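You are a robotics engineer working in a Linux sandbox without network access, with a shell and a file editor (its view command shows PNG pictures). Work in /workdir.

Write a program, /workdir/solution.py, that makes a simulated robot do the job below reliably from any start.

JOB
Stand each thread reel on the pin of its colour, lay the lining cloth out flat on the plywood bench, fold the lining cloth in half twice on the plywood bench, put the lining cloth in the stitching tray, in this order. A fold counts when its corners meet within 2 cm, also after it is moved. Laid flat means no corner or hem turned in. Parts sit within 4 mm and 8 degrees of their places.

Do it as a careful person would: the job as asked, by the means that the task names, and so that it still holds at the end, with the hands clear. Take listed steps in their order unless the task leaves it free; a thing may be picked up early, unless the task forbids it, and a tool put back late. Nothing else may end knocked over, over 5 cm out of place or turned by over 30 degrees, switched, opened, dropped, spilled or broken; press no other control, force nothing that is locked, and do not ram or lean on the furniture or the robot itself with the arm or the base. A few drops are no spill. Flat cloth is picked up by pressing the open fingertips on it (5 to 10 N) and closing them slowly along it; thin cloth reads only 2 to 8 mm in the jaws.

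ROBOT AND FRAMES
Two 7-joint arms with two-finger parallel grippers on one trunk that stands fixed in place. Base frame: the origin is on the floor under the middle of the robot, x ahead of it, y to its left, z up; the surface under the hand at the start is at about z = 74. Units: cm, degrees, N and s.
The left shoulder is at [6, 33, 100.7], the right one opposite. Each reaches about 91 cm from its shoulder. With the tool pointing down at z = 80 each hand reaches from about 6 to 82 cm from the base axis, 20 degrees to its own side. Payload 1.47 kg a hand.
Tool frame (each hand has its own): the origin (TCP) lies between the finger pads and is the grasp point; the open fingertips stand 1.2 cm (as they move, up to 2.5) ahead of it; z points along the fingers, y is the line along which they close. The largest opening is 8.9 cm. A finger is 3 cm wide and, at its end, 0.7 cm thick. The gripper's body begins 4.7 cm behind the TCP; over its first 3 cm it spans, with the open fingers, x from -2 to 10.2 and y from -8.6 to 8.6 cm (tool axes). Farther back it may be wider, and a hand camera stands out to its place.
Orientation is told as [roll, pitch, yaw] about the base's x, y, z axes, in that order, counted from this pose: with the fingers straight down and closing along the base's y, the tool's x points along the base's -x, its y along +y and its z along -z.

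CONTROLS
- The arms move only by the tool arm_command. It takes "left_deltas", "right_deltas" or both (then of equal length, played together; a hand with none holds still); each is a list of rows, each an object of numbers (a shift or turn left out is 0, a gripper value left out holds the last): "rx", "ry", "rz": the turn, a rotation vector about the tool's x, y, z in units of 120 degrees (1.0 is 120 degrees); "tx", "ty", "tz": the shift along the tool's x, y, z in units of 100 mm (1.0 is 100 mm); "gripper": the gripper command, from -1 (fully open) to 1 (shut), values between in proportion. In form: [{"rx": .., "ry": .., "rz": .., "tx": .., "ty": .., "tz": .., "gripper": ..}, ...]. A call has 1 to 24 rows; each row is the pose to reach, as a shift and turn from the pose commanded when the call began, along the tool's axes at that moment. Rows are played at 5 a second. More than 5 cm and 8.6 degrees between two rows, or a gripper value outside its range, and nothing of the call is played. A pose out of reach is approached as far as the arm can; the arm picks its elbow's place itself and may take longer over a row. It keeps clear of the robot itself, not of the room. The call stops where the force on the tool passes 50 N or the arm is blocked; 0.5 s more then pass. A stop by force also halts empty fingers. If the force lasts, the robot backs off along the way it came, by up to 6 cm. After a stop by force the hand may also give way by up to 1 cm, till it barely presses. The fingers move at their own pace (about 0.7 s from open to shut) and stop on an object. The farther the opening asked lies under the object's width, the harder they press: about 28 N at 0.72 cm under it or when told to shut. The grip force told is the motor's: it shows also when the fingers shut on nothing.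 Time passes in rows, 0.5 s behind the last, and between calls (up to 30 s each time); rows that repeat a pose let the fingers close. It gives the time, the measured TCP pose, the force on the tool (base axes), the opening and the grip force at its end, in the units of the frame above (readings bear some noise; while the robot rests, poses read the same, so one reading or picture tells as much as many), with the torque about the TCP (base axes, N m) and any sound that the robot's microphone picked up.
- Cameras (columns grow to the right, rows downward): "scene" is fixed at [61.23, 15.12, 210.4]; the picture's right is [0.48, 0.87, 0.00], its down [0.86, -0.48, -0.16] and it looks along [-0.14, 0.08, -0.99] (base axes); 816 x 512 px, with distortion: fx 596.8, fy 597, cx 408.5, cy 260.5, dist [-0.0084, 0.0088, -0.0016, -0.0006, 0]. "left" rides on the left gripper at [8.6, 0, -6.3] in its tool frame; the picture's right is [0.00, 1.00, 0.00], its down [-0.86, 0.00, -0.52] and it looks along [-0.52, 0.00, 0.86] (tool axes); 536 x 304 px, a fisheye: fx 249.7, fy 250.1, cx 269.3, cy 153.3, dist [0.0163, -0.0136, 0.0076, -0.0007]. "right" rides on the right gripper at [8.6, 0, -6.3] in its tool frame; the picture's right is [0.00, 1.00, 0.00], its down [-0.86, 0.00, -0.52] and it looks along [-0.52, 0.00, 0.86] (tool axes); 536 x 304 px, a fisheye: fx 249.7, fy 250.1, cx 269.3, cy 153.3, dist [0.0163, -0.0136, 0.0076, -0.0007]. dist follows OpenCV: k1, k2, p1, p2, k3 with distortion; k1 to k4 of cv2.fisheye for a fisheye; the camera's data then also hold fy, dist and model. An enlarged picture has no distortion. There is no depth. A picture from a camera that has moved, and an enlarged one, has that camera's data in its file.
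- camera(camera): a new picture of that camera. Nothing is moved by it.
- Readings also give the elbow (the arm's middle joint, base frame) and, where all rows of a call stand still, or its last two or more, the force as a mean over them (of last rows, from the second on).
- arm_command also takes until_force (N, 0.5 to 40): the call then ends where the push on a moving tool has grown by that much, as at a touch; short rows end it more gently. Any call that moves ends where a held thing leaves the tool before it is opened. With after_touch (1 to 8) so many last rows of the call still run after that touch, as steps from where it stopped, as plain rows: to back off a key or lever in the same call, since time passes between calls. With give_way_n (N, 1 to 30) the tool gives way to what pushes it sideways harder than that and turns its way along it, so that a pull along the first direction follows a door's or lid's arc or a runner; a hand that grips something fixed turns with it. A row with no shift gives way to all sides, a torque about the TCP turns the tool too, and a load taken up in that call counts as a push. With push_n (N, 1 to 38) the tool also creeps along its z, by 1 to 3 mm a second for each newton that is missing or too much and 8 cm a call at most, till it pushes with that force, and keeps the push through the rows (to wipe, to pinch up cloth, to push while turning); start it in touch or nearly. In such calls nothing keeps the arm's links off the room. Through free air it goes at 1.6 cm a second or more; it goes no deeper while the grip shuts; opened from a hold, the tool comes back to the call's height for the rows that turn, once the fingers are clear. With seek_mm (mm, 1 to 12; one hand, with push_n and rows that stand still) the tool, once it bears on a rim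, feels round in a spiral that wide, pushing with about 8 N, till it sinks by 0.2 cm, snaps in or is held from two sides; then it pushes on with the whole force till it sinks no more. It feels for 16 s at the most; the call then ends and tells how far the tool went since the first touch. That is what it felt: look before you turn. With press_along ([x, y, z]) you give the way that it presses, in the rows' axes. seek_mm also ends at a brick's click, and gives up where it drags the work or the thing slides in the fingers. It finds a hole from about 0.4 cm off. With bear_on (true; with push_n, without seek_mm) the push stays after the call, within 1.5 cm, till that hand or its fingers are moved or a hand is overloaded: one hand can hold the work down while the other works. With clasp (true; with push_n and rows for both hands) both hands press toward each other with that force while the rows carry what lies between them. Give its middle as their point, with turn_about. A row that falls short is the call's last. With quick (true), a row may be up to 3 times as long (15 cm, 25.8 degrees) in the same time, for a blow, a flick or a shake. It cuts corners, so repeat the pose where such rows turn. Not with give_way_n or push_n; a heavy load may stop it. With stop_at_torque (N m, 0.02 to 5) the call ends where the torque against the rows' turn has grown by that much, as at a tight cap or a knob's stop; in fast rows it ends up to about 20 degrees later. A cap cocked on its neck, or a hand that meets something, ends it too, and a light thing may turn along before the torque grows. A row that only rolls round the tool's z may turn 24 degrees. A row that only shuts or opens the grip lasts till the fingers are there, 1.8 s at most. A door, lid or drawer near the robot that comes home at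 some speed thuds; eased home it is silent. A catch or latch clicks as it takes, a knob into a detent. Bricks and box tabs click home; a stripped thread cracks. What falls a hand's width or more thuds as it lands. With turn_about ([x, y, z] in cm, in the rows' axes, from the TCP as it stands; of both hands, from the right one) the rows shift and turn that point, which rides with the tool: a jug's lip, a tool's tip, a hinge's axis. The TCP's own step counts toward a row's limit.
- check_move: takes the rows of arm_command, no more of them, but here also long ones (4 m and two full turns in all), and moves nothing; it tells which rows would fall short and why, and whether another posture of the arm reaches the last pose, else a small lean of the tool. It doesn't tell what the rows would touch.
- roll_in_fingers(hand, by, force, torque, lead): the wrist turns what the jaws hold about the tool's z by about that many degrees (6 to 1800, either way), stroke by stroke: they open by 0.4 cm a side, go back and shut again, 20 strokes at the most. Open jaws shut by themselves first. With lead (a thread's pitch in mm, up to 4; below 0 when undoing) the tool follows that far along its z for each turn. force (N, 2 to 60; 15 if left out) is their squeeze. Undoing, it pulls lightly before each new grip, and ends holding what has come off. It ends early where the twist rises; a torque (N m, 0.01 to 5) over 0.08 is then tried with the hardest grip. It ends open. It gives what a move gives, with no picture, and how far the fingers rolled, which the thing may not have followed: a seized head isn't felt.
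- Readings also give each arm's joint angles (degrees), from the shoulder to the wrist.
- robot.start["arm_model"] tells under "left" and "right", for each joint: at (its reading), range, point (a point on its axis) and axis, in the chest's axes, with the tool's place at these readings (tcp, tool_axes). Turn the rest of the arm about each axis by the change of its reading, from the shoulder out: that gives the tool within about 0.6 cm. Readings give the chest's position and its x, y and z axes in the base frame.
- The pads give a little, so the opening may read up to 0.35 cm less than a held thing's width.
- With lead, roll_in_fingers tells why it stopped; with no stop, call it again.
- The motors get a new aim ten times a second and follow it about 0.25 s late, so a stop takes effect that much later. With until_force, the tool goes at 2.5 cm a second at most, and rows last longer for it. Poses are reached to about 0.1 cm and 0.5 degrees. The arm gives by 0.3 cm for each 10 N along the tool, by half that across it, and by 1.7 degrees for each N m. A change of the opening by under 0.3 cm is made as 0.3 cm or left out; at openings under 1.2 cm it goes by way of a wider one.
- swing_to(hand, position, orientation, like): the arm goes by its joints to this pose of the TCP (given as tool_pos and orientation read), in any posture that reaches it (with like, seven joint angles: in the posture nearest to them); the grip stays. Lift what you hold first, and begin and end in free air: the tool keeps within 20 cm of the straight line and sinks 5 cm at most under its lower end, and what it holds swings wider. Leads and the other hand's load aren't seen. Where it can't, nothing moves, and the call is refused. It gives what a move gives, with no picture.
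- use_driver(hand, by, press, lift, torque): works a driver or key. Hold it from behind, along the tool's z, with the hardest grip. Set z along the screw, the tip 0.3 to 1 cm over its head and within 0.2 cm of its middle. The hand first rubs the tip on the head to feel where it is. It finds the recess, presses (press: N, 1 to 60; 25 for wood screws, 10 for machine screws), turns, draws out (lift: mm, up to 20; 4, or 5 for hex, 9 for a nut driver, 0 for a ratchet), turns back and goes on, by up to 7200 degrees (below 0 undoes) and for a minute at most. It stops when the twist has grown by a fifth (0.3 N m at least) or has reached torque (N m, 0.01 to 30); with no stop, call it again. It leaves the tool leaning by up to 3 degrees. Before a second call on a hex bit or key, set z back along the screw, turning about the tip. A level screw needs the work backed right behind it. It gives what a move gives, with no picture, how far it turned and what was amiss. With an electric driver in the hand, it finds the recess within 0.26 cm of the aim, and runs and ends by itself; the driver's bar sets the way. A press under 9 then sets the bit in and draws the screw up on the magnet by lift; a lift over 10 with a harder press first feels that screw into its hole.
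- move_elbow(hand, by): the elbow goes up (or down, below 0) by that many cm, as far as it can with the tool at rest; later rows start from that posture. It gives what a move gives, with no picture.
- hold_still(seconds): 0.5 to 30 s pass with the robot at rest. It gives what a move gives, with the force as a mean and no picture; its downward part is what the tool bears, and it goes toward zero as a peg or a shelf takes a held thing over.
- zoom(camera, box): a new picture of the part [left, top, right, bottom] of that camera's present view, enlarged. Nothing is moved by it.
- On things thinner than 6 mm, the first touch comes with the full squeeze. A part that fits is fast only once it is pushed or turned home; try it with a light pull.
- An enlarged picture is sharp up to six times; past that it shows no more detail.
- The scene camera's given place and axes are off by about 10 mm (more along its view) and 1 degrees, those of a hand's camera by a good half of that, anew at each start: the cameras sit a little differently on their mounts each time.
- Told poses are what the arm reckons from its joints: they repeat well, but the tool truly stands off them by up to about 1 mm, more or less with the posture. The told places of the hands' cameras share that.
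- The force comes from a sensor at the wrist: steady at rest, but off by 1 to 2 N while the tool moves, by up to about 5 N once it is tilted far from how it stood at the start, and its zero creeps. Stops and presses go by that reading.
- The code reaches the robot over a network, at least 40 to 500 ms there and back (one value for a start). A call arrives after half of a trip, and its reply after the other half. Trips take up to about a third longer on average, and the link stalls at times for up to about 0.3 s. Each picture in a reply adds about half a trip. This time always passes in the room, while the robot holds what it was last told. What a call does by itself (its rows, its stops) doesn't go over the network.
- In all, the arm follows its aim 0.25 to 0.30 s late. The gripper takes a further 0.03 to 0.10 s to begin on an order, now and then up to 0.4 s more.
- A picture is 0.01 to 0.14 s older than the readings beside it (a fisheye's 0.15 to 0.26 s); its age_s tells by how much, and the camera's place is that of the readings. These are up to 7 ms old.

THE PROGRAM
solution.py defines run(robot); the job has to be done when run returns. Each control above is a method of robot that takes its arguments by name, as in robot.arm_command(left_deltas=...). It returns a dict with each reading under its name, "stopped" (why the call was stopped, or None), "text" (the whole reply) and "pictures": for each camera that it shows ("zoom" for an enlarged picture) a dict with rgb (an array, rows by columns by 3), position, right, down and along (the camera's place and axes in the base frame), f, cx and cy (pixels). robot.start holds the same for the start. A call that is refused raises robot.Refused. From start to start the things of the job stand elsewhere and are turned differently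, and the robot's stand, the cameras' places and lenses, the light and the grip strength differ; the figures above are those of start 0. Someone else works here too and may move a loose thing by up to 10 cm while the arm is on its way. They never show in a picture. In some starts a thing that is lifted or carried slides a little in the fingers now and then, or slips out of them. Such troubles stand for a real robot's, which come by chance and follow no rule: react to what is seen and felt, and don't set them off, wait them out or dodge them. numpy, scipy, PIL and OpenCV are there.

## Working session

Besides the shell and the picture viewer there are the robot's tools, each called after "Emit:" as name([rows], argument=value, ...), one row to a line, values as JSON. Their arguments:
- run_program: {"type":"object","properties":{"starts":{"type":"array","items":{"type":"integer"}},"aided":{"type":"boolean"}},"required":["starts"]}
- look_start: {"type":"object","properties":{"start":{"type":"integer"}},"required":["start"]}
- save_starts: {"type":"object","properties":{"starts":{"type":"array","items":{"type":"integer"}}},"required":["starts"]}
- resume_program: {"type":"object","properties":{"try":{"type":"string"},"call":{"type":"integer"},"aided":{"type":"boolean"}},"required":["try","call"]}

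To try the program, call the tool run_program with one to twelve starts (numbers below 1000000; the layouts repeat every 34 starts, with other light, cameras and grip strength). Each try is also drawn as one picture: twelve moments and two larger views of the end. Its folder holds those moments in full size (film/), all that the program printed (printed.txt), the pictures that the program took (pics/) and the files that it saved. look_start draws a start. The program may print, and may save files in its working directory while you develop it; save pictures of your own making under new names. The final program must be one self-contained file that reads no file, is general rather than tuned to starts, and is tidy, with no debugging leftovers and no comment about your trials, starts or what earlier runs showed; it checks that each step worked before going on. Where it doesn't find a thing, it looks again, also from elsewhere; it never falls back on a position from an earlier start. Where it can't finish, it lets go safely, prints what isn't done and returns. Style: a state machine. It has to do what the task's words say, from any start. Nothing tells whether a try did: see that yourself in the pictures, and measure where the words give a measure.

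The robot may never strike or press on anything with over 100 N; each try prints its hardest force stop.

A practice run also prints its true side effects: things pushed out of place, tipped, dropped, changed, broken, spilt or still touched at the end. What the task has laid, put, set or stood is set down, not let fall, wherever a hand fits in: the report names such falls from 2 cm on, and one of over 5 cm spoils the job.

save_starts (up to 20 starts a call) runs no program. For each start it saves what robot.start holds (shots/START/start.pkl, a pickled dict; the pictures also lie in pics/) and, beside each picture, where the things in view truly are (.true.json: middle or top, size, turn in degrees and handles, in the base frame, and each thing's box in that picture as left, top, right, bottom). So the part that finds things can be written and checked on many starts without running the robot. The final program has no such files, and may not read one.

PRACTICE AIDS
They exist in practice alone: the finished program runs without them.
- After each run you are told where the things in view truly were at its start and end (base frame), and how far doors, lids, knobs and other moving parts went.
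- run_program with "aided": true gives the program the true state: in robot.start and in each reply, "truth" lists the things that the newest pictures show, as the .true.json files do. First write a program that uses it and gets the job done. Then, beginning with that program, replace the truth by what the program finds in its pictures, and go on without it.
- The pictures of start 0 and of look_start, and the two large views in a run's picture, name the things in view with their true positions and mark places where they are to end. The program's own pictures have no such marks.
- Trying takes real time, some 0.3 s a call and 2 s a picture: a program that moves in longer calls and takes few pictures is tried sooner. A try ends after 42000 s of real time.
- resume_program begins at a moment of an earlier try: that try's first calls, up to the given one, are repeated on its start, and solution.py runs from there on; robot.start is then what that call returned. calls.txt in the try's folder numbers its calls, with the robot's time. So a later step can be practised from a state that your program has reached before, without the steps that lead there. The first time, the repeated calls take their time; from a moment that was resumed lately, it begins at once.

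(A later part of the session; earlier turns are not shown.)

View /workdir/tmp/a.png

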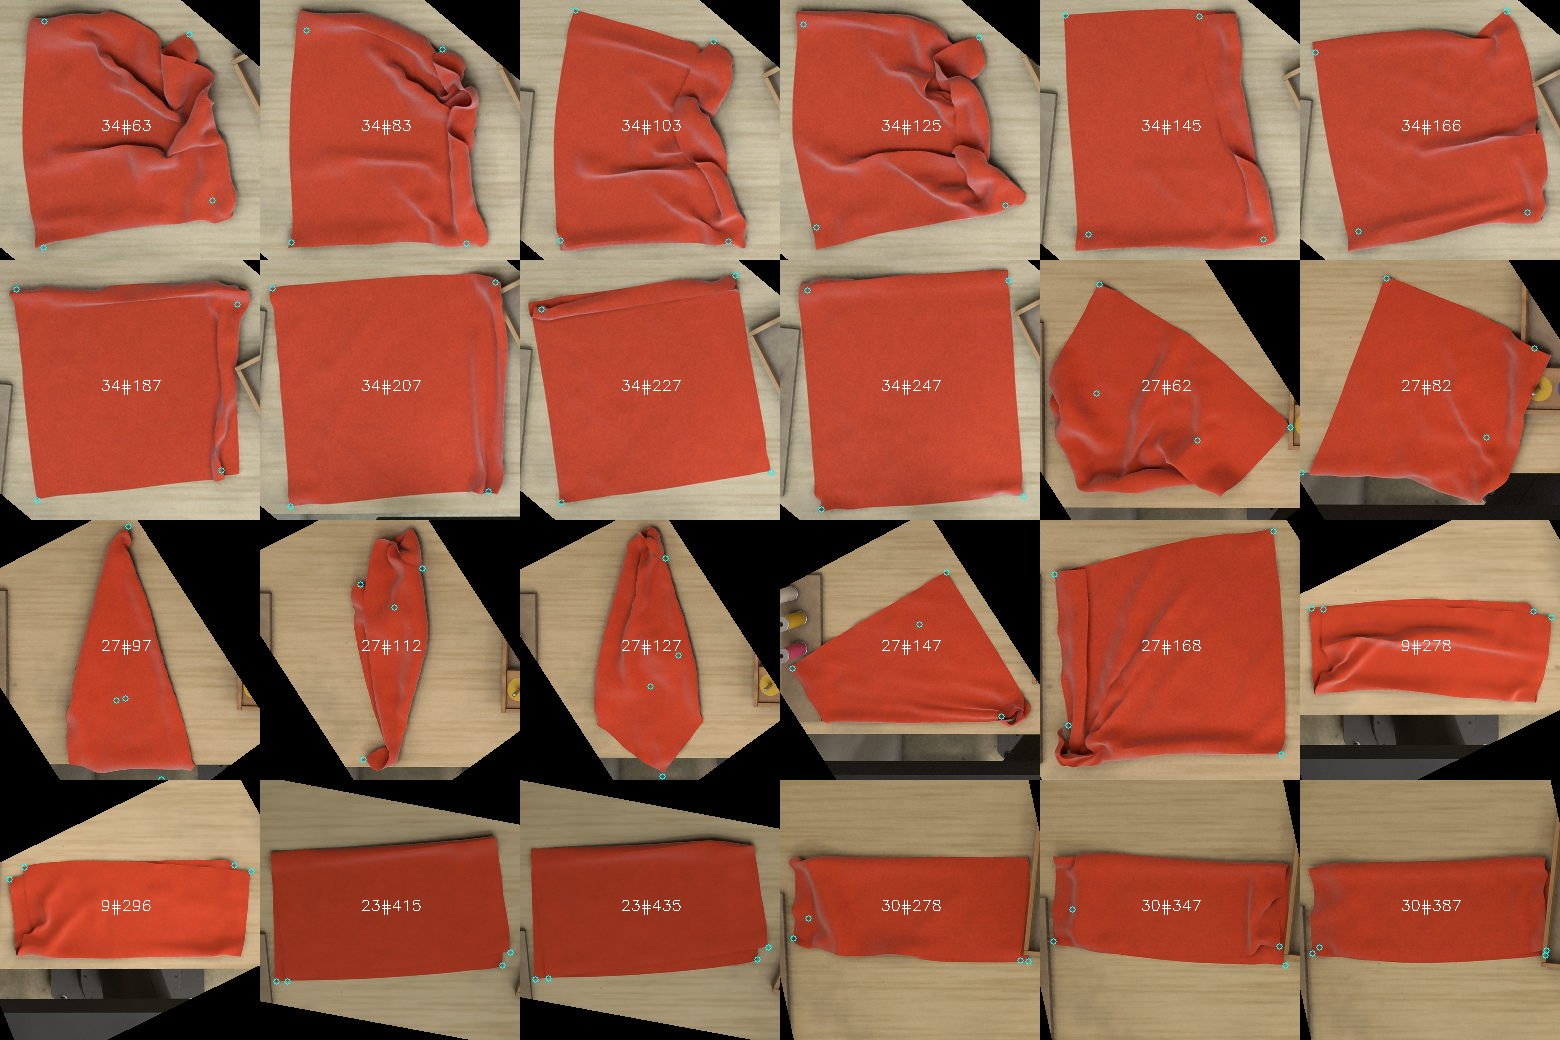

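```bash
cd /workdir; wc -l src/*.py; cat src/h_cloth.py | head -520
```

```text
    72 src/a_head.py
   224 src/b_arm.py
   283 src/c_body.py
   143 src/d_view.py
   232 src/e_find.py
   126 src/e_outline.py
   250 src/f_world.py
   384 src/g_reels.py
   698 src/h_cloth.py
    59 src/z_main.py
  2471 total


# ---------------------------------------------------------------- states: the cloth

PINCH_OPENING, CORNER_INSET, FINGER_THICKNESS = 5.5, 2.0, 0.7
SCOOP_DEPTH, SCOOP_CANT, OVERHANG = 4.0, 20.0, 1.3
ARM_GIVE = 0.04  # cm for each newton
TOUCH = 15.0  # N, ends a move that meets something unforeseen
TWO_LAYERS = 0.33  # the least opening of fingers that hold a ridge of two layers
FOUR_LAYERS = (0.24, 0.75)  # the opening of fingers that hold four layers by their faces
CLOTH_AREA = CLOTH_SIDES[0] * CLOTH_SIDES[1]
PATS = ((3.6, 3.6), (1.3, 4.2), (4.2, 1.3), (2.4, 2.4), (1.3, 1.3))  # from the two hems of a corner
HANDY_PLACE = (40.0, 0.0)  # where both hands work best side by side
P = dict(drags=(4.0, 5.0), stagger=0.5, depth=4.0, height=2.5, slack=0.8, gates=(0.9, 1.3, 1.3, 2.0),
         odepth=4.4, oforce=20.0, ostep=0.17, oshort=0.5, olean=30.0, owipe=6.0, wipe=0.75, spine=5.0, grip=5.5, pressed=1.4, ease=0.4, leans=(15.0, 0.0, -20.0), flips=(0.0, 180.0, -180.0))


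@dataclass(frozen=True)
class Pinch:
    """Both fingers pressed on the cloth, to meet at a spot. They move evenly, or one is the anchor
    on the spot, higher by a step, while the other sweeps toward it."""
    spot: np.ndarray
    sweep: np.ndarray
    opening: float
    force: float = 10.0
    anchored: bool = False
    step: float = 0.0
    most_tilt: float = 42.0

    def pose(self, turn, opening, z):
        cant = math.degrees(math.asin(self.step / (max(opening, 2.0) + 2 * FINGER_THICKNESS)))
        return turn.leaning(cant * self.sweep).touching(at(self.spot - self.anchored * opening / 2 * self.sweep, z), opening)

    def closing(self, turn, z):
        """The poses and openings by which the fingers shut at a height and ease off."""
        openings = (self.opening, *np.linspace(self.opening, 0.5, round(3.0 + 1.4 * self.opening)))
        steps = [(opening, z) for opening in openings] + [(0.0, BENCH_Z + 0.2)] * 4
        return [(self.pose(turn, *step), step[0]) for step in steps]


class Scoop(Pinch):
    """The pinch for a side that overhangs the bench. The anchor holds it down; the other finger
    begins below it and turns it up, so that the pads take all its layers by their faces."""

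    def pose(self, turn, opening, z, cant=SCOOP_CANT):
        pose = turn.leaning(cant * self.sweep)
        x, y, ahead = pose.axes.T
        anchor = at(self.spot, BENCH_Z + 1.5 * abs(x[2])) + (z - BENCH_Z) * ahead / ahead[2]
        return pose.to(anchor - opening / 2 * y * np.sign(y[:2] @ self.sweep) - tip_ahead(opening) * ahead)

    def closing(self, turn, z):
        touch = self.opening - 1.1
        marks = [(self.opening, z, SCOOP_CANT), (touch, z, SCOOP_CANT), (touch, z, 0.0), (P["pressed"], z, 0.0)]
        steps = [(self.pose(turn, *step), step[0]) for a, b in zip(marks, marks[1:]) for step in np.linspace(a, b, 5)]
        eased = self.pose(turn, P["pressed"], BENCH_Z + P["ease"], 0.0)
        return steps + [(eased, opening) for opening in (P["pressed"], 2.2, 2.2, 1.6, 1.0, 0.4, 0.0, 0.0, 0.0)]


def side_of(corners, k):
    """The middle of a side of a figure, and the way inward from it."""
    return side_middles(corners)[k], across(unit(corners[(k + 1) % 4] - corners[k]))


def near_side(corners):
    """The same for the side that faces the robot, and the figure's size across it."""
    middles = side_middles(corners)
    k = int(np.argmin(middles[:, 0]))
    return *side_of(corners, k), length(middles[k - 2] - middles[k])


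def side_middles(corners):
    return (corners + np.roll(corners, -1, 0)) / 2


def rectangle(low, high):
    return np.array([low, (high[0], low[1]), high, (low[0], high[1])], float)


def filling(low, high):
    """Points all over a rectangle."""
    return np.stack(np.meshgrid(*np.linspace(low, high, 15).T), -1).reshape(-1, 2)


def trail(hang, first, last):
    """Runs and heights by which a hanging cloth is begun to be laid down: it is dragged when its
    hem first touches, so that this trails, and again at last."""
    touch = hang + first + last
    return [(touch + 1.5, hang + 1.5), (touch - 1.5, hang - 1.5), (touch - 1.5 - first, hang - 3.5)]


def drape(hang, edge):
    """The same for a cloth that is let down beyond the bench's edge and drawn up over it."""
    return [(edge + 2.5, hang + 2.0), (edge + 2.5, hang - 5.5), (edge - 0.45 * hang, 0.58 * hang)]


def distinct(frames, costs, count):
    """The numbers of the cheapest frames that differ from each other."""
    best = []
    for k in np.argsort(costs)[:600]:
        if len(best) < count and all(length(frames[k].centre - frames[b].centre) + abs(frames[k].yaw - frames[b].yaw) / 4 > 3.2 for b in best):
            best.append(k)
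    return best


def legs(routes, first, last=None):
    """The key poses of routes, as legs for all their hands."""
    return [{route.hand: route.keys[k] for route in routes} for k in range(len(routes[0].keys))[first:last]]


def sliding(shift):
    """The way on from a pinch for open fingers that slide along the bench."""
    def onward(hand, pinch, turn):
        end = pinch.pose(turn, pinch.opening, BENCH_Z).shifted(shift)
        yield 0.0, [end, end.at_height(TRAVEL_Z)]

    return onward


def patting(pats):
    """The same for fingers that touch down at several spots."""
    def onward(hand, _, turn):
        poses = [pat.pose(turn, 0.0, BENCH_Z) for pat in pats]
        yield 0.0, [*poses, poses[-1].at_height(TRAVEL_Z)]

    return onward


def cheapest(plans):
    return min(filter(None, plans), key=total_price, default=[])


class ClothStates:
    """The states that lay the cloth out, fold it and put it in the tray."""

    def begin_cloth(self):
        self.place.heap = []
        self.fallback = self.recover_cloth
        return self.look_at_cloth

    def look_at_cloth(self):
        """Tells from the cloth's outline how far the job has come, and so what is next."""
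        self.cloth = self.place.cloth_outline()
        if self.overhangs():
            return self.draw_back
        turned_back = self.folds == 2 and self.cloth.turned_back()
        if turned_back and self.misfit(2) < 3.5 and self.tries["strokes"] < 3:
            return self.stroke_flat
        if self.touch_up and self.misfit(self.folds) < 2.0:
            state, self.touch_up = self.touch_up, None
            return state
        stored = self.folds == 2 and self.place.in_tray(self.cloth.rim)
        folds = min(range(self.folds + 1), key=self.misfit)
        on_bench = folds or self.place.bare(self.cloth.rim).min() > -0.5 - self.tries["stuck"]
        if turned_back or not on_bench or self.misfit(folds) > P["gates"][folds + stored]:
            return self.lift_cloth
        self.folds, self.cloth_steps, self.lifted_area = folds, folds + 1 + stored, 0.0
        return (self.fold_once, self.fold_again, self.push_to_edge, None)[folds + stored]

    def overhangs(self):
        """Whether the cloth lies spread, with a hem at the bench's front edge."""
        at_edge = (self.cloth.rim[:, 0] < self.place.corner[0] + 1.5).sum() * self.cloth.STEP
        self.tries["draws"] = self.tries["draws"] + 1 if at_edge > 8.0 and self.cloth.area > 0.7 * CLOTH_AREA else 0
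        return 0 < self.tries["draws"] < 3

    def misfit(self, folds):
        """How far the outline is from that of a cloth that lies flat or is neatly folded so often."""
        shapes = [np.tile(np.divide(CLOTH_SIDES, parts), 2) for parts in itertools.product((1, 2), (1, 2)) if np.prod(parts) == 2 ** folds]
        off = min(np.abs(np.roll(self.cloth.sides, k) - shape).max() for shape in shapes for k in (0, 1))
        return max(off, self.cloth.unevenness)

    # Taking hold of it and letting go.

    def cloth_routes(self, options, opening=PINCH_OPENING, **how):
        if not all(options.values()):
            return []
        if len(options) == 1:
            how["other"] = self.place.parking(OTHER[next(iter(options))]).postures
        return self.body.routes_together(options, opening, self.place.blocks(), **how)

    def pinch_options(self, hand, pinches, outboard, onward):
        """The ways to take one of some pinches and go on, best with the camera outboard; onward
        yields costs and further poses for the hand, a pinch and a turn of the tool."""
        grips = []
        tilts = [tilt for tilt in (0, 7, -7, 16, -16, 28, -28, 42, -42) if abs(tilt) <= pinches[0].most_tilt]
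        for (rank, pinch), side, tilt in itertools.product(enumerate(pinches), (90, -90), tilts):
            heading = bearing(pinch.sweep) + side
            turn = self.body.arm[hand].unwound(Pose.tilted(at(pinch.spot, BENCH_Z), heading, tilt))
            grip = pinch.pose(turn, pinch.opening, BENCH_Z)
            grips.append((abs(tilt) + 40 * rank + 10 * (way(heading) @ outboard < 0), [grip.at_height(TRAVEL_Z), grip], (pinch, turn)))
        clear = [route.keys for route in self.body.routes(hand, grips, pinches[0].opening, self.place.blocks()) if route.room > 0]
        grips = sorted((grip for grip in grips if any(grip[1] is keys for keys in clear)), key=lambda grip: grip[0])
        return [(cost + more, keys + poses, note) for cost, keys, note in grips[:9] for more, poses in onward(hand, *note)]

    def either_hand(self, pinch, onward):
        """The best route for one hand to take a pinch and go on."""
        return cheapest(self.cloth_routes({hand: self.pinch_options(hand, [pinch], way(0.0), onward)}, pinch.opening) for hand in HANDS)

    def press(self, grips, openings):
        """Puts the fingers down on the cloth. grips: for each hand a pinch and the turn of the
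        tool. Returns the poses last aimed at, and the height to which each hand has to go for its force."""
        body = self.body

        def poses(heights):
            return {hand: pinch.pose(turn, openings[hand], heights[hand]) for hand, (pinch, turn) in grips.items()}

        if any(body.pose(hand).tips[2] > BENCH_Z + 3.0 for hand in grips):
            body.move({**poses(dict.fromkeys(grips, BENCH_Z + 1.8)), "open": openings}, until_force=TOUCH)
        free, heights = {hand: body.force(hand)[2] for hand in grips}, dict.fromkeys(grips, BENCH_Z - 0.1)
        body.move(poses(heights), speed=4.0)
        for again in (True, False):
            aims, pushes = poses(heights), {hand: body.force(hand)[2] - free[hand] for hand in grips}
            heights = {hand: heights[hand] - ARM_GIVE * max(pinch.force - pushes[hand], -10.0) for hand, (pinch, _) in grips.items()}
            if not again or all(pushes[hand] > pinch.force / 2 for hand, (pinch, _) in grips.items()):
                return aims, heights
            body.check(body.play({hand: [(pose, None)] for hand, pose in poses(heights).items()}, aims))

    def pinch(self, grips):
        """Presses the open fingers on the cloth, shuts them along the bench and eases off."""
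        aims, heights = self.press(grips, {hand: pinch.opening for hand, (pinch, _) in grips.items()})
        self.holding = {**self.holding, **grips}
        reply = self.body.play({hand: pinch.closing(turn, heights[hand]) for hand, (pinch, turn) in grips.items()}, aims)
        if reply["stopped"]:
            self.body.move({hand: self.body.pose(hand).raised(0.4) for hand in grips}, {"open": dict.fromkeys(grips, 0.0), "wait": 0.8})
        self.note_holds()

    def note_holds(self):
        self.holding = {hand: grip for hand, grip in self.holding.items() if self.body.opening(hand) > 0.05}

    def approach(self, routes):
        """Goes to the beginning of routes and on down toward the cloth."""
        for hand in set(HANDS) - {route.hand for route in routes}:
            self.place.park(hand)
        for route in sorted(routes, key=lambda route: -route.keys[0].pos[0]):
            self.place.go(route)
        self.body.move({**{route.hand: route.keys[1].raised(7.0) for route in routes},
                        "open": {route.hand: route.note[0].opening for route in routes}})

    def take(self, routes):
        """Pinches the cloth at the beginning of routes. Returns whether all hands hold it."""
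        self.approach(routes)
        self.pinch({route.hand: route.note for route in routes})
        return len(self.holding) == len(routes)

    def spread(self, grips):
        """Presses the shut fingers down and opens them along the bench, which draws flat what they held."""
        aims, heights = self.press(grips, dict.fromkeys(grips, 0.0))
        tracks = {}
        for hand, (pinch, turn) in grips.items():
            z = heights[hand]
            steps = [(opening, z) for opening in (0.0, *np.linspace(1.3, pinch.opening, 9))]
            steps += [(pinch.opening, height) for height in (z, z + 1.0, *np.linspace(z + 4.0, TRAVEL_Z - 2.0, 4))]
            tracks[hand] = [(pinch.pose(turn, opening, height), opening) for opening, height in steps]
        self.holding = {}
        self.body.check(self.body.play(tracks, aims))

    def release(self, opening, down, opened, *onward):
        """Opens the fingers slowly on their way from one pose to the next, and takes them away and up."""
        self.holding = {}
        self.body.check(self.body.play({hand: [(down[hand].blend(pose, t), opening * t) for t in (*np.linspace(0.3, 1.0, 5), 1.0, 1.0)]
                                        for hand, pose in opened.items()}))
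        last = (opened, *onward)[-1]
        self.body.move(*onward, {hand: pose.raised(5.0) for hand, pose in last.items()},
                       {**{hand: pose.at_height(TRAVEL_Z) for hand, pose in last.items()}, "speed": 22.0}, speed=6.0)

    def slide(self, routes):
        self.approach(routes)
        aims, heights = self.press({route.hand: route.note for route in routes}, {route.hand: route.note[0].opening for route in routes})
        count = 2 + max(steps_needed(*route.keys[1:3], 1.2, 7.0) for route in routes)
        tracks = {route.hand: [(pose.raised(heights[route.hand] - BENCH_Z), None) for pose in between([route.keys[k] for k in (1, 1, 2, 2)], (1, count, 2))]
                  for route in routes}
        self.body.check(self.body.play(tracks, aims))
        if self.body.attempt(*legs(routes, -1))["stopped"]:
            self.body.move(*legs(routes, -1))

    def trailing(self, hand, goal, back, turn, runs, lean, opening):
        """The poses to lower a hanging cloth by runs and heights to a goal, so that it trails out behind, and to leave it."""
        *high, low, down = [at(goal + run * back, BENCH_Z + height) for run, height in runs]
        poses = [self.body.arm[hand].reaching(point, turn.heading, turn.lean) for point in high]
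        turn = turn.leaning(lean * back)
        opened = turn.touching(down - at((opening / 2 - 0.75) * back, 0.0), opening)
        return poses + [turn.touching(low), turn.touching(down), opened, opened.at_height(TRAVEL_Z)]
< truncated lines 294-308 >
... in aheads for aside in np.arange(45.0, 95.0) for yaw in yaws]
        points = np.array([frame.place(shape) for frame in frames])
        free = place.bare(np.maximum(points, place.corner + [7.0 * (min(aheads) < 3.0), 0.0])).min(1)
        costs = (5 * np.maximum(3.0 - free, 0) - 0.3 * np.minimum(free, 7.0) + 0.3 * np.abs(points[..., 0].min(1) - 29.0)
                 + np.array([abs(frame.yaw) / 5 + abs(frame.centre[1]) / 10 for frame in frames]))
        return [frames[k] for k in distinct(frames, costs, 12)]

    def lift_routes(self, tips, hang, backward):
        """Routes on which hands sweep up tips of the cloth and hold it up between them over a place.
        Unless it may be backward, the hem that they have swept up ends facing the robot."""
        points = {hand: tip.point for hand, tip in tips.items()}
        middle = self.cloth.rim.mean(0)
        chords = {hand: points.get(OTHER[hand], middle) - points[hand] for hand in tips}
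        width = np.clip(length(chords["left"]) - 5.0, 17.0, 30.0) if len(tips) == 2 else 0.0
        options = {}
        for hand, tip in tips.items():
            toward = 1 if (tip.ways[0] - tip.ways[1]) @ chords[hand] > 0 else -1
            along = tip.ways[toward < 0]
            swing = wrap(-90 * SIDE[hand] - bearing(chords[hand])) + wrap(bearing(chords[hand]) - bearing(along))
            end = hang + [0.0, SIDE[hand] * width / 2]
            turned = width / 2 * unit(unit(-chords[hand]) + [0.0, SIDE[hand]])
            midway = (np.mean(list(points.values()), 0) + hang) / 2 + turned

            def onward(hand, pinch, turn, swing=swing * (width > 0), midway=midway, end=end):
                arm = self.body.arm[hand]
                for lean in (0.0, 25.0):
                    yield lean / 5, [turn.touching(at(pinch.spot, BENCH_Z + 9.0)),
                                     arm.reaching(at(midway, 102.0), turn.heading + swing / 2, lean * way(arm.outward(midway))),
                                     arm.reaching(at(end, 122.0), turn.heading + swing, lean * way(arm.outward(end)))]

            inward = toward * across(along)
            if width and way(bearing(inward) + swing)[0] < 0 and not backward:
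                return []
            pinches = [Pinch(tip.point + (CORNER_INSET + skew / 40) * along + P["depth"] * inward, way(skew) @ [inward, along], P["depth"] + 1.5, anchored=True)
                       for skew in (0.0, 40.0)]
            options[hand] = self.pinch_options(hand, pinches, -np.add(*tip.ways), onward)
        return self.cloth_routes(options)

    def lift_choices(self, spread):
        """Yields lists of ways to take the cloth, the best first: by two tips, or else by one. A cloth
        that is spread is best taken by another hem than last time."""
        cloth, stuck = self.cloth, self.tries["stuck"] % 4
        near, far = (2.0, 0.0) if self.laid_away else (1.0 * (cloth.area < 0.9 * CLOTH_AREA and not stuck), 2.0 * (stuck == 2))

        def worth(pair):
            side = unit(pair[0].point + pair[1].point - 2 * cloth.rim.mean(0))
            return cloth.worth(*pair) * (1.0 + spread * (0.6 + stuck) * (1.0 if abs(side[0]) < 0.7 else far if side[0] > 0 else near))

        tips = [tip for tip in cloth.tips if tip.point[0] > self.place.corner[0] + 2.0] or cloth.tips
        pairs = sorted(((a, b) for a, b in itertools.combinations(tips, 2) if length(a.point - b.point) > 17), key=worth, reverse=True)
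        for pair in pairs[:8] if spread else pairs[stuck // 2:8 * (stuck < 3)]:
            yield [dict(zip(HANDS, pair)), dict(zip(HANDS, pair[::-1]))]
        for tip in sorted(tips, key=lambda tip: -tip.quality):
            yield [{hand: tip} for hand in HANDS]

    def lift_cloth(self):
        """Takes the cloth by what look like the ends of an edge, holds it up and stretches it."""
        body, spread = self.body, self.cloth.area > 0.8 * CLOTH_AREA
        self.tries["stuck"] = 0 if self.cloth.area > 1.04 * self.lifted_area else self.tries["stuck"] + 1
        self.folds, self.cloth_steps, self.lifted_area = 0, 0, self.cloth.area
        self.tries["pinches"] = self.tries["pushes"] = self.tries["strokes"] = 0
        hang = self.places_to_lay(CLOTH_SIDES[0])[0].place([24.0, 0.0])
        routes = next(filter(None, (cheapest(self.lift_routes(tips, hang, backward) for tips in ways)
                                    for ways in self.lift_choices(spread) for backward in (False, True))), None)
        if not routes:
            raise Setback("no hand can take the lining cloth")
        if not self.take(routes):
            missed = {route.hand: route.note for route in routes if route.hand not in self.holding}
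            body.move({hand: body.pose(hand).raised(4.0) for hand in missed})
            self.pinch({hand: (replace(pinch, spot=pinch.spot + 2.0 * unit(self.cloth.rim.mean(0) - pinch.spot)), turn)
                        for hand, (pinch, turn) in missed.items()})
        if len(self.holding) < (len(routes) if spread else 1):
            raise Setback("the lining cloth is not in the fingers")
        body.move(*legs(routes, 2))
        for route in routes:
            body.raise_elbow(route.hand)
        if len(self.holding) == 2:
            spare = (np.hypot(*CLOTH_SIDES) - 6.0 - length(routes[0].keys[-1].tips - routes[1].keys[-1].tips)) / 2
            body.attempt({route.hand: route.keys[-1].shifted([0.0, SIDE[route.hand] * spare]) for route in routes}, until_force=2.5)
        return self.lay_cloth

    def lay_options(self, frame, width, away, drags):
        """For each holding hand, the ways to trail the cloth out in a frame, away from the robot or
        toward it. Without drags it is draped over the bench's edge."""
        hem = width + 2 * CORNER_INSET
        span = CLOTH_SIDES[int(hem < np.mean(CLOTH_SIDES))]
        back, hang = frame.axes[0] * (-1 if away else 1), span - 2.3 + 4.0 * (hem < 32.0)
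        options = {}
        for hand in self.holding:
            arm, here = self.body.arm[hand], self.body.pose(hand)
            goal = frame.place([span - 3.0 if away else 3.0, SIDE[hand] * width / 2])
            options[hand] = []
            runs = trail(hang, *drags) if drags else drape(hang, (self.place.corner[0] - goal[0]) / back[0])
            runs += [(4.0, P["height"] + 1.5), (0.0, P["height"])]
            for lean, aside in itertools.product((0, 14, -14, 28, -28, 42, -42, 56), (0, 20, -20)):
                turn = Pose(here.pos, here.heading + frame.yaw, tuple(lean * way(arm.outward(goal)) + aside * frame.axes[1]))
                options[hand].append((abs(lean) + abs(aside), [here, here, *self.trailing(hand, goal, back, turn, runs, 0.0, 6.0)]))
        return options

    def lay_cloth(self):
        """Lowers the hanging cloth while drawing it along, so that the side that was up stays up. One
        of two hems hangs free over the bench's front edge, where it falls open. If no way is known,
        the arms follow the plainest as well as they can."""
        body = self.body
        self.note_holds()
        if not self.holding:
            return self.recover_cloth
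        for hand in set(HANDS) - set(self.holding):
            self.place.park(hand)
        held = length(body.pose("left").tips - body.pose("right").tips) - P["slack"] if len(self.holding) == 2 else 0.0
        hem = np.clip(held + 2 * CORNER_INSET, *CLOTH_SIDES)
        backward = sum(way(bearing(pinch.sweep) + body.pose(hand).heading - turn.heading)[0] for hand, (pinch, turn) in self.holding.items()) < 0
        frames = self.places_to_lay(hem)
        widths = sorted({min(held, side + 1.0 - 2 * CORNER_INSET) for side in CLOTH_SIDES}, reverse=True)
        ways = [(frame, widths[0], backward, None if backward else (6.0, 3.0)) for ahead in ((4.0, 6.0) if backward else (-2.0, -1.0, 0.0))
                if held > 29.0 and (backward or self.lifted_area > 0.6 * CLOTH_AREA) for frame in self.places_to_lay(hem, [ahead], (-4, 0, 4))[:2]]
        ways += [(frame, width, away, drags) for width in widths for away in (backward, not backward) for frame in frames[:6]
                 for drags in ((6.0, 3.0), (4.0, 0.0))]
        routes = next(filter(None, (self.cloth_routes(self.lay_options(*how), onward=True) for how in ways)), None)
        if not routes:
            plainest = self.lay_options(frames[0], widths[-1], False, (4.0, 0.0))
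            routes = [Route(hand, options[0][1], None, 0.0, 0.0) for hand, options in plainest.items()]
        self.laid_away = routes[0].keys[-3].tips[0] > routes[0].keys[-4].tips[0]
        self.trail_down(routes, 16.0)
        self.holding, self.touch_up = {}, self.pat_corners
        body.move({"open": {route.hand: 6.0 for route in routes}, "wait": 0.6})
        body.move(*legs(routes, -2))
        return self.look_at_cloth

    def draw_back(self):
        """Presses on the far corners and slides the cloth back onto the bench: a hem that has hung free trails out flat."""
        corners, sides = self.cloth.corners, self.cloth.sides
        k = int(np.argmax(side_middles(corners)[:, 0]))
        along = unit(corners[k - 3] - corners[k])
        outward = -across(along)
        span = CLOTH_SIDES[int(sides[k] < np.mean(CLOTH_SIDES))]
        slide = (self.place.corner[0] + 4.0 - (corners[[k, k - 3]] - span * outward)[:, 0].min()) * unit(outward + way(0.0))

        spots = [corner + 4.5 * inward - 3.0 * outward for corner, inward in zip(corners[[k - 3, k]], (-along, along))]
        options = {hand: self.pinch_options(hand, [Pinch(spot, sweep, 0.0, 7.0) for sweep in (along, outward)], outward, sliding(slide))
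                   for hand, spot in zip(HANDS, spots)}
        routes = self.cloth_routes(options) or cheapest(
            self.either_hand(Pinch(np.mean(spots, 0) - inset * outward, along, 8.0), sliding(slide)) for inset in (0.0, 5.0))
        if not routes:
            return self.lift_cloth
        self.slide(routes)
        return self.look_at_cloth

    def pat_corners(self):
        """A pinch leaves creases that make a corner stand up; light pats with shut fingers take them out."""
        corners = self.cloth.corners
        for k in np.argsort(corners[:, 1]):
            ways = unit(corners[[k - 1, k - 3]] - corners[k])
            pats = [Pinch(corners[k] + np.dot(inset, ways), unit(ways.sum(0)), 0.0, 7.0, most_tilt=28.0) for inset in PATS]
            for route in self.either_hand(pats[0], patting(pats)):
                hand, turn = route.hand, route.note[1]
                self.approach([route])
                aims, heights = self.press({hand: route.note}, {hand: 0.0})
                down = [BENCH_Z + 2.0, BENCH_Z + 0.6, BENCH_Z + 0.1, heights[hand], heights[hand], BENCH_Z + 0.6, BENCH_Z + 2.0]
                track = [(pat.pose(turn, 0.0, z), None) for pat in pats for z in down]
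                self.body.check(self.body.play({hand: track[4:]}, aims))
                self.body.move(*legs([route], -1))
        return self.look_at_cloth

    # Folding it.

    def middle_line(self, heading):
        """The ends of the cloth's middle line that runs some way, and half the size that it has when folded there."""
        middles, sides = side_middles(self.cloth.corners), self.cloth.sides
        k = int(np.argmin(middles @ heading))
        return middles[[k, k - 2]], np.array([length(middles[k] - middles[k - 2]) / 2, (sides[k] + sides[k - 2]) / 8])

    def places_for_fold(self, half, landing, yaws, cost):
        """The best frames for the folded cloth. A frame's x runs along the fold and its y toward the
        hems, behind which there has to be room for their landing; the way to the front edge has to be free."""
        place = self.place
        frames = [Frame(place.corner + [ahead, aside], yaw) for ahead in np.arange(12.0, 42.0, 2.0)
                  for aside in np.arange(45.0, 100.0, 2.0) for yaw in yaws]
        shape = filling(-half - [0.0, 3.0], half + [0.0, landing])
        points = np.array([frame.place(shape) for frame in frames])
        lane = [np.minimum(points[:, ::4], place.corner + [ahead, BENCH_WIDTH]) for ahead in (4.0, 10.0, 16.0)]
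        free = place.bare(np.hstack([points, *lane])).min(1)
        frames = list(itertools.compress(frames, free > -2.0))
        costs = 8 * np.maximum(2.5 - free[free > -2.0], 0) + [cost(frame) for frame in frames]
        return [frames[k] for k in distinct(frames, costs, 12)]

    def hang_routes(self, pinches, frame, half, draped):
        """Routes for both hands to take two pinches, hang the cloth up by them and lay it down in a frame."""
        middle, back, plans = np.mean([pinch.spot for pinch in pinches], 0), frame.axes[1], []
        bite = pinches[0].opening / 2
        hang, goal = 2 * half[1] - bite + 0.5, frame.centre - (half[1] - bite) * back
        for pair in (pinches, pinches[::-1]):
            lie = bearing(pair[0].spot - pair[1].spot)
            swing = wrap(frame.yaw % 180 - lie) if draped else wrap(2 * (frame.yaw - lie)) / 2
            if abs(swing) > 130.0:
                continue
            options = {}
            for hand, pinch in zip(HANDS, pair):
                end = Frame(goal, swing).place(pinch.spot - middle)
                runs = drape(hang, (self.place.corner[0] - end[0]) / back[0]) if draped else trail(hang, *P["drags"])
                runs += [(P["drags"][1] + 3.0, 3.4), (0.0, 0.5)]
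                midway = Frame((middle + goal + 12.0 * back) / 2, swing / 2).place(pinch.spot - middle)

                def onward(hand, pinch, turn, end=end, runs=runs, midway=midway, swing=swing):
                    up = [self.body.arm[hand].reaching(at(point, BENCH_Z + hang + 2.0), tool.heading, tool.lean)
                          for point, tool in ((pinch.spot, turn), (midway, turn.turned(swing / 2, turn.pos)))[:1 + (abs(swing) > 45.0)]]
                    for lean in (20.0, 10.0):
                        yield 20.0 - lean, up + self.trailing(hand, end, back, turn.turned(swing, turn.pos), runs, lean, 3.5)

                options[hand] = self.pinch_options(hand, [pinch], pinch.spot - middle, onward)
            plans.append(self.cloth_routes(options))
        return cheapest(plans)

    def fold_once(self):
        """Hung up by the ends of its middle line, the cloth falls into halves. This fold runs across
        the bench; if possible the hems are drawn up over its front edge."""
        ends, half = self.middle_line(way(90.0))
        line = unit(ends[1] - ends[0])
        pinches = [Pinch(end + side * CORNER_INSET * line + P["stagger"] / 2 * across(line), across(line), 5.0) for end, side in zip(ends, (1, -1))]

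        def cost(frame):
            return length((frame.centre - HANDY_PLACE) * [1.0, 0.5]) + abs(wrap(2 * frame.yaw - 180.0)) / 4

        routes = next(filter(None, (self.hang_routes(pinches, frame, half, draped)
                                    for draped, landing, yaws in ((True, 1.0, range(74, 107, 8)), (False, 9.0, (-90, 90)))
```

```bash
cd /workdir; sed -n 290,312p src/h_cloth.py; echo ......; sed -n 518,700p src/h_cloth.py
```

```text
    # Laying it out.

    def places_to_lay(self, width, aheads=(3.0, 5.5, 8.0, 11.0, 14.0), yaws=range(-20, 21, 4)):
        """Frames for the cloth's near edge, some way ahead of the bench's, between tray and board; the best first."""
        place = self.place
        shape = filling((0.0, -width / 2), (CLOTH_SIDES[int(width < np.mean(CLOTH_SIDES))], width / 2))
        frames = [Frame(place.corner + [ahead, aside], yaw) for ahead in aheads for aside in np.arange(45.0, 95.0) for yaw in yaws]
        points = np.array([frame.place(shape) for frame in frames])
        free = place.bare(np.maximum(points, place.corner + [7.0 * (min(aheads) < 3.0), 0.0])).min(1)
        costs = (5 * np.maximum(3.0 - free, 0) - 0.3 * np.minimum(free, 7.0) + 0.3 * np.abs(points[..., 0].min(1) - 29.0)
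                 + np.array([abs(frame.yaw) / 5 + abs(frame.centre[1]) / 10 for frame in frames]))
        return [frames[k] for k in distinct(frames, costs, 12)]

    def lift_routes(self, tips, hang, backward):
        """Routes on which hands sweep up tips of the cloth and hold it up between them over a place.
        Unless it may be backward, the hem that they have swept up ends facing the robot."""
        points = {hand: tip.point for hand, tip in tips.items()}
        middle = self.cloth.rim.mean(0)
        chords = {hand: points.get(OTHER[hand], middle) - points[hand] for hand in tips}
        width = np.clip(length(chords["left"]) - 5.0, 17.0, 30.0) if len(tips) == 2 else 0.0
        options = {}
        for hand, tip in tips.items():
            toward = 1 if (tip.ways[0] - tip.ways[1]) @ chords[hand] > 0 else -1
......

        routes = next(filter(None, (self.hang_routes(pinches, frame, half, draped)
                                    for draped, landing, yaws in ((True, 1.0, range(74, 107, 8)), (False, 9.0, (-90, 90)))
                                    for frame in self.places_for_fold(half, landing, yaws, cost))), None)
        self.tries["pinches"] += 1
        if not routes or self.tries["pinches"] > 3:
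            return self.lift_cloth
        if not self.take(routes) or max(map(self.body.opening, HANDS)) > 0.8:
            self.spread({route.hand: route.note for route in routes})
            return self.look_at_cloth
        self.folds, self.tries["pinches"] = 1, 0
        self.trail_down(routes, 10.0)
        self.release(3.5, *legs(routes, -3, -1))
        return self.look_at_cloth

    def over_routes(self, corners, k):
        """Routes for a hand to sweep up both layers at the middle of a strip's end and lay them on its other end."""
        (end, inward), (other_end, back) = side_of(corners, k), side_of(corners, k - 2)
        pinch = Pinch(end + P["odepth"] * inward, inward, P["odepth"] + 1.5, P["oforce"], True, P["ostep"], 16.0)
        goal = other_end + (P["odepth"] - P["oshort"]) * back
        ahead = unit(goal - pinch.spot)

        def onward(hand, pinch, turn):
            up = [turn.touching(at(pinch.spot + run * ahead, BENCH_Z + z)) for run, z in ((0.5, 2.5), (8.0, 10.0))]
            turn = turn.turned(wrap(bearing(-back) - bearing(inward)), turn.pos)
            for lean, stroke in ((P["olean"], P["owipe"]), (P["olean"] / 2, P["owipe"]), (P["olean"] / 2, 3.0), (0.0, 3.0), (0.0, 0.0)):
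                last = turn.leaning(-lean * ahead)
                opened = last.touching(at(goal + 0.02 * lean * ahead, BENCH_Z + 0.7), 3.0)
                away = opened.shifted(at(stroke * ahead, 0.2))
                yield 60.0 - lean - 5 * stroke, [*up, turn.touching(at(goal - 12.0 * ahead, BENCH_Z + 10.0)),
                                                 *[last.touching(at(goal - run * ahead, BENCH_Z + z)) for run, z in ((2.3, 3.5), (0.0, 0.7))],
                                                 opened, away, away.at_height(TRAVEL_Z)]

        return self.either_hand(pinch, onward)

    def fold_again(self):
        """One end of the strip is laid on the other. If only the top layer comes up, the other end is tried."""
        corners, sides = self.cloth.corners, self.cloth.sides
        short = int(np.argmin(sides[:2] + sides[2:]))
        ends = sorted((short, short + 2), key=lambda k: side_middles(corners)[k, 1], reverse=self.tries["pinches"] % 2 == 0)
        routes = next(filter(None, (self.over_routes(corners, k) for k in ends)), None)
        self.tries["pinches"] += 1
        if not routes or self.tries["pinches"] > 4:
            return self.lift_cloth
        route, = routes
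        if not self.take(routes) or self.body.opening(route.hand) < TWO_LAYERS:
            self.spread({route.hand: route.note})
            return self.look_at_cloth
        self.folds, self.tries["pinches"], self.toward_fold = 2, 0, -route.note[0].sweep
        self.touch_up = self.square_up
        up, *over, down, opened, away, _ = legs(routes, 2)
        self.body.move({**up, "speed": 6.0}, *over, speed=12.0)
        self.body.move(down, until_force=TOUCH)
        self.release(3.0, down, opened, away)
        return self.look_at_cloth

    def stroke_flat(self):
        """Shut fingers pass lightly over what is turned back on the folded cloth and roll it out."""
        rim, flap = self.cloth.rim, self.cloth.inner_edges
        self.tries["strokes"] += 1
        outward = unit(flap.mean(0) - rim.mean(0))
        along, aside = Frame(flap.mean(0), bearing(outward)).local(rim).T
        start = flap.mean(0) + (np.percentile((flap - flap.mean(0)) @ outward, 2) - 1.5) * outward
        run = along[np.abs(aside) < 1.5].max() - (start - flap.mean(0)) @ outward
        rise = self.place.ground(start) - BENCH_Z + P["wipe"]

        def onward(hand, pinch, turn):
            for short in (-0.5, 1.5, 3.0):
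                end = pinch.pose(turn, 0.0, BENCH_Z + rise).shifted((run - short) * outward)
                yield 10 * short, [end, end.at_height(TRAVEL_Z)]

        for route in self.either_hand(Pinch(start, outward, 0.0, most_tilt=28.0), onward):
            self.approach([route])
            self.body.move({route.hand: route.keys[1].raised(rise)}, until_force=TOUCH)
            self.body.move(*legs([route], 2, 3), speed=5.0)
            self.body.move(*legs([route], -1))
        return self.look_at_cloth

    def push_routes(self, shift):
        """Routes for a hand to push the folded cloth along its first fold, with the fingers apart if there is room."""
        corners, gap = self.cloth.corners, 0.5 + self.cloth.unevenness
        side, inward = side_of(corners, int(np.argmin(side_middles(corners) @ shift)))
        pushers = [Pinch(side - (gap + 1.5) * inward, across(inward), 8.0, 4.0, most_tilt=16.0),
                   Pinch(side - (gap + FINGER_THICKNESS) * inward, inward, 0.0, 4.0, most_tilt=16.0)]
        return next(filter(None, (self.either_hand(pusher, sliding((length(shift) + gap) * inward)) for pusher in pushers)), [])

    def drag_routes(self, shift):
        """The same along its second fold, where a push would arch it up: the fingers press on that fold."""
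        corners = self.cloth.corners
        side, inward = side_of(corners, int(np.argmax(side_middles(corners) @ self.toward_fold)))
        return self.either_hand(Pinch(side + 1.6 * inward, across(inward), 8.4, P["spine"], most_tilt=16.0), sliding(shift))

    def square_up(self):
        """A push on the loose ends brings them into line."""
        routes = self.push_routes(3.0 * self.toward_fold)
        if routes:
            self.slide(routes)
        return self.look_at_cloth

    # Putting it away.

    def push_to_edge(self):
        """Pushes the folded cloth till a little of it overhangs the bench's front edge; sideways
        first, if no hand could take it from there to the tray. Part of a push only dents it."""
        cloth, place = self.cloth, self.place
        middle, inward, _ = near_side(cloth.corners)
        short = (middle[0] - place.corner[0] + OVERHANG) / inward[0]
        ahead = -short * inward * (short > OVERHANG - 0.4)
        self.tries["pushes"] += 1
        for most_tilt, by in itertools.product((7.0, 28.0), sorted(range(-24, 25, 4), key=abs)):
            aside = by * across(inward)
            lane = cloth.rim[::8, None] + [aside / 2, aside, aside + ahead / 2, aside + ahead]
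            is_free = place.bare(np.maximum(lane, place.corner + [1.0, 0.0])).min() > -0.5
            self.routes = is_free and self.routes_to_tray(cloth.corners + aside + ahead, most_tilt)
            if self.routes:
                break
        if not self.routes or self.tries["pushes"] > 8:
            return self.lift_cloth
        if not by and not ahead.any():
            return self.put_in_tray
        routes = self.push_routes(aside + 1.5 * unit(aside)) if by else self.drag_routes(ahead)
        if not routes:
            return self.lift_cloth
        self.slide(routes)
        return self.look_at_cloth

    def tray_routes(self, scoop, aside, span, quarter):
        """Routes for a hand to lift the folded cloth, carry it hanging to a side of the tray and draw it in over the rim."""
        tray, hang = self.place.tray, span - SCOOP_DEPTH + 1.5
        back, half = way(tray.yaw + 90 * quarter), TRAY_BAY_HALF[quarter % 2]
        beyond = half - SCOOP_DEPTH - min(3.0, half - span / 2)
        goal, outside = tray.place(TRAY_BAY) - beyond * back, beyond + BAY_TO_OUTSIDE[quarter]
        rim = (SEATED_TOP_Z if quarter == 1 else TRAY_RIM_Z) - BENCH_Z
        carried = hang + (1.0 if (scoop.spot - goal) @ back > outside + 3.0 else SEATED_TOP_Z - BENCH_Z)
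        runs = [(outside + 3.5, carried), (outside + 3.5, hang + 0.5), (outside - 3.5, rim + 9.5), (beyond + half - 6.5, rim + 7.5), (2.5, 4.5), (0.0, 1.5)]

        def onward(hand, scoop, turn):
            shut = scoop.pose(turn, 0.0, BENCH_Z + 0.5, 0.0)
            up = [shut, *[shut.shifted(at(run * scoop.sweep, z)) for run, z in ((1.0, 5.0), (6.0, hang), (8.0, carried))]]
            least = wrap(2 * (bearing(back) - bearing(scoop.sweep))) / 2
            for swing, lean in itertools.product(least + np.array(P["flips"]), P["leans"]):
                end = Frame(goal, swing).place(aside)
                yield abs(swing) / 20 + abs(lean - 15.0) / 4, up + self.trailing(hand, end, back, turn.turned(swing, turn.pos), runs, lean, 5.0)

        return self.either_hand(scoop, onward)

    def routes_to_tray(self, corners, most_tilt):
        """The same for a cloth that overhangs the bench, by the tray's side that is easiest to come by."""
        (middle, inward, span), tray = near_side(corners), self.place.tray
        opening = (SCOOP_DEPTH + 0.8) * math.cos(math.radians(SCOOP_CANT))
        aside = -(self.cloth.area / span / 2 - P["grip"]) * np.sign(across(inward) @ self.toward_fold) * across(inward)
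        scoop = Scoop(middle + aside + SCOOP_DEPTH * inward, inward, opening, 6.0, most_tilt=most_tilt)
        quarters = sorted(range(4), key=lambda quarter: (quarter == 1) - way(tray.yaw + 90 * quarter) @ unit(middle - tray.centre))
        return next(filter(None, (self.tray_routes(scoop, aside, span, quarter) for quarter in quarters)), None)

    def put_in_tray(self):
        """The opening tells whether the fingers have all four layers; if not, they leave them where they were."""
        route, = routes = self.routes
        hand, (scoop, turn) = route.hand, route.note
        if self.take(routes) and FOUR_LAYERS[0] < self.body.opening(hand) < FOUR_LAYERS[1]:
            self.tries["strokes"] = 0
            self.trail_down(routes, 9.0)
            self.release(5.0, *legs(routes, -3, -1))
        else:
            self.release(5.0, {hand: self.body.pose(hand)}, {hand: scoop.pose(turn, 5.0, BENCH_Z + 0.6, 0.0)})
        return self.look_at_cloth

    def recover_cloth(self):
        """After a setback: a hanging cloth is laid down, a low one let go; then hands up and another look."""
        body = self.body
        self.note_holds()
        self.tries["hanging"] += 1
        if any(body.pose(hand).pos[2] > TRAVEL_Z for hand in self.holding) and self.tries["hanging"] % 3:
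            return self.lay_cloth
        if self.holding:
            body.attempt({hand: body.pose(hand).at_height(BENCH_Z + 4.0) for hand in self.holding}, until_force=8)
        body.move({"open": dict.fromkeys(HANDS, PINCH_OPENING), "wait": 0.6})
        self.holding = {}
        for hand in HANDS:
            body.withdraw(hand, TRAVEL_Z, self.place.blocks())
        return self.look_at_cloth
```

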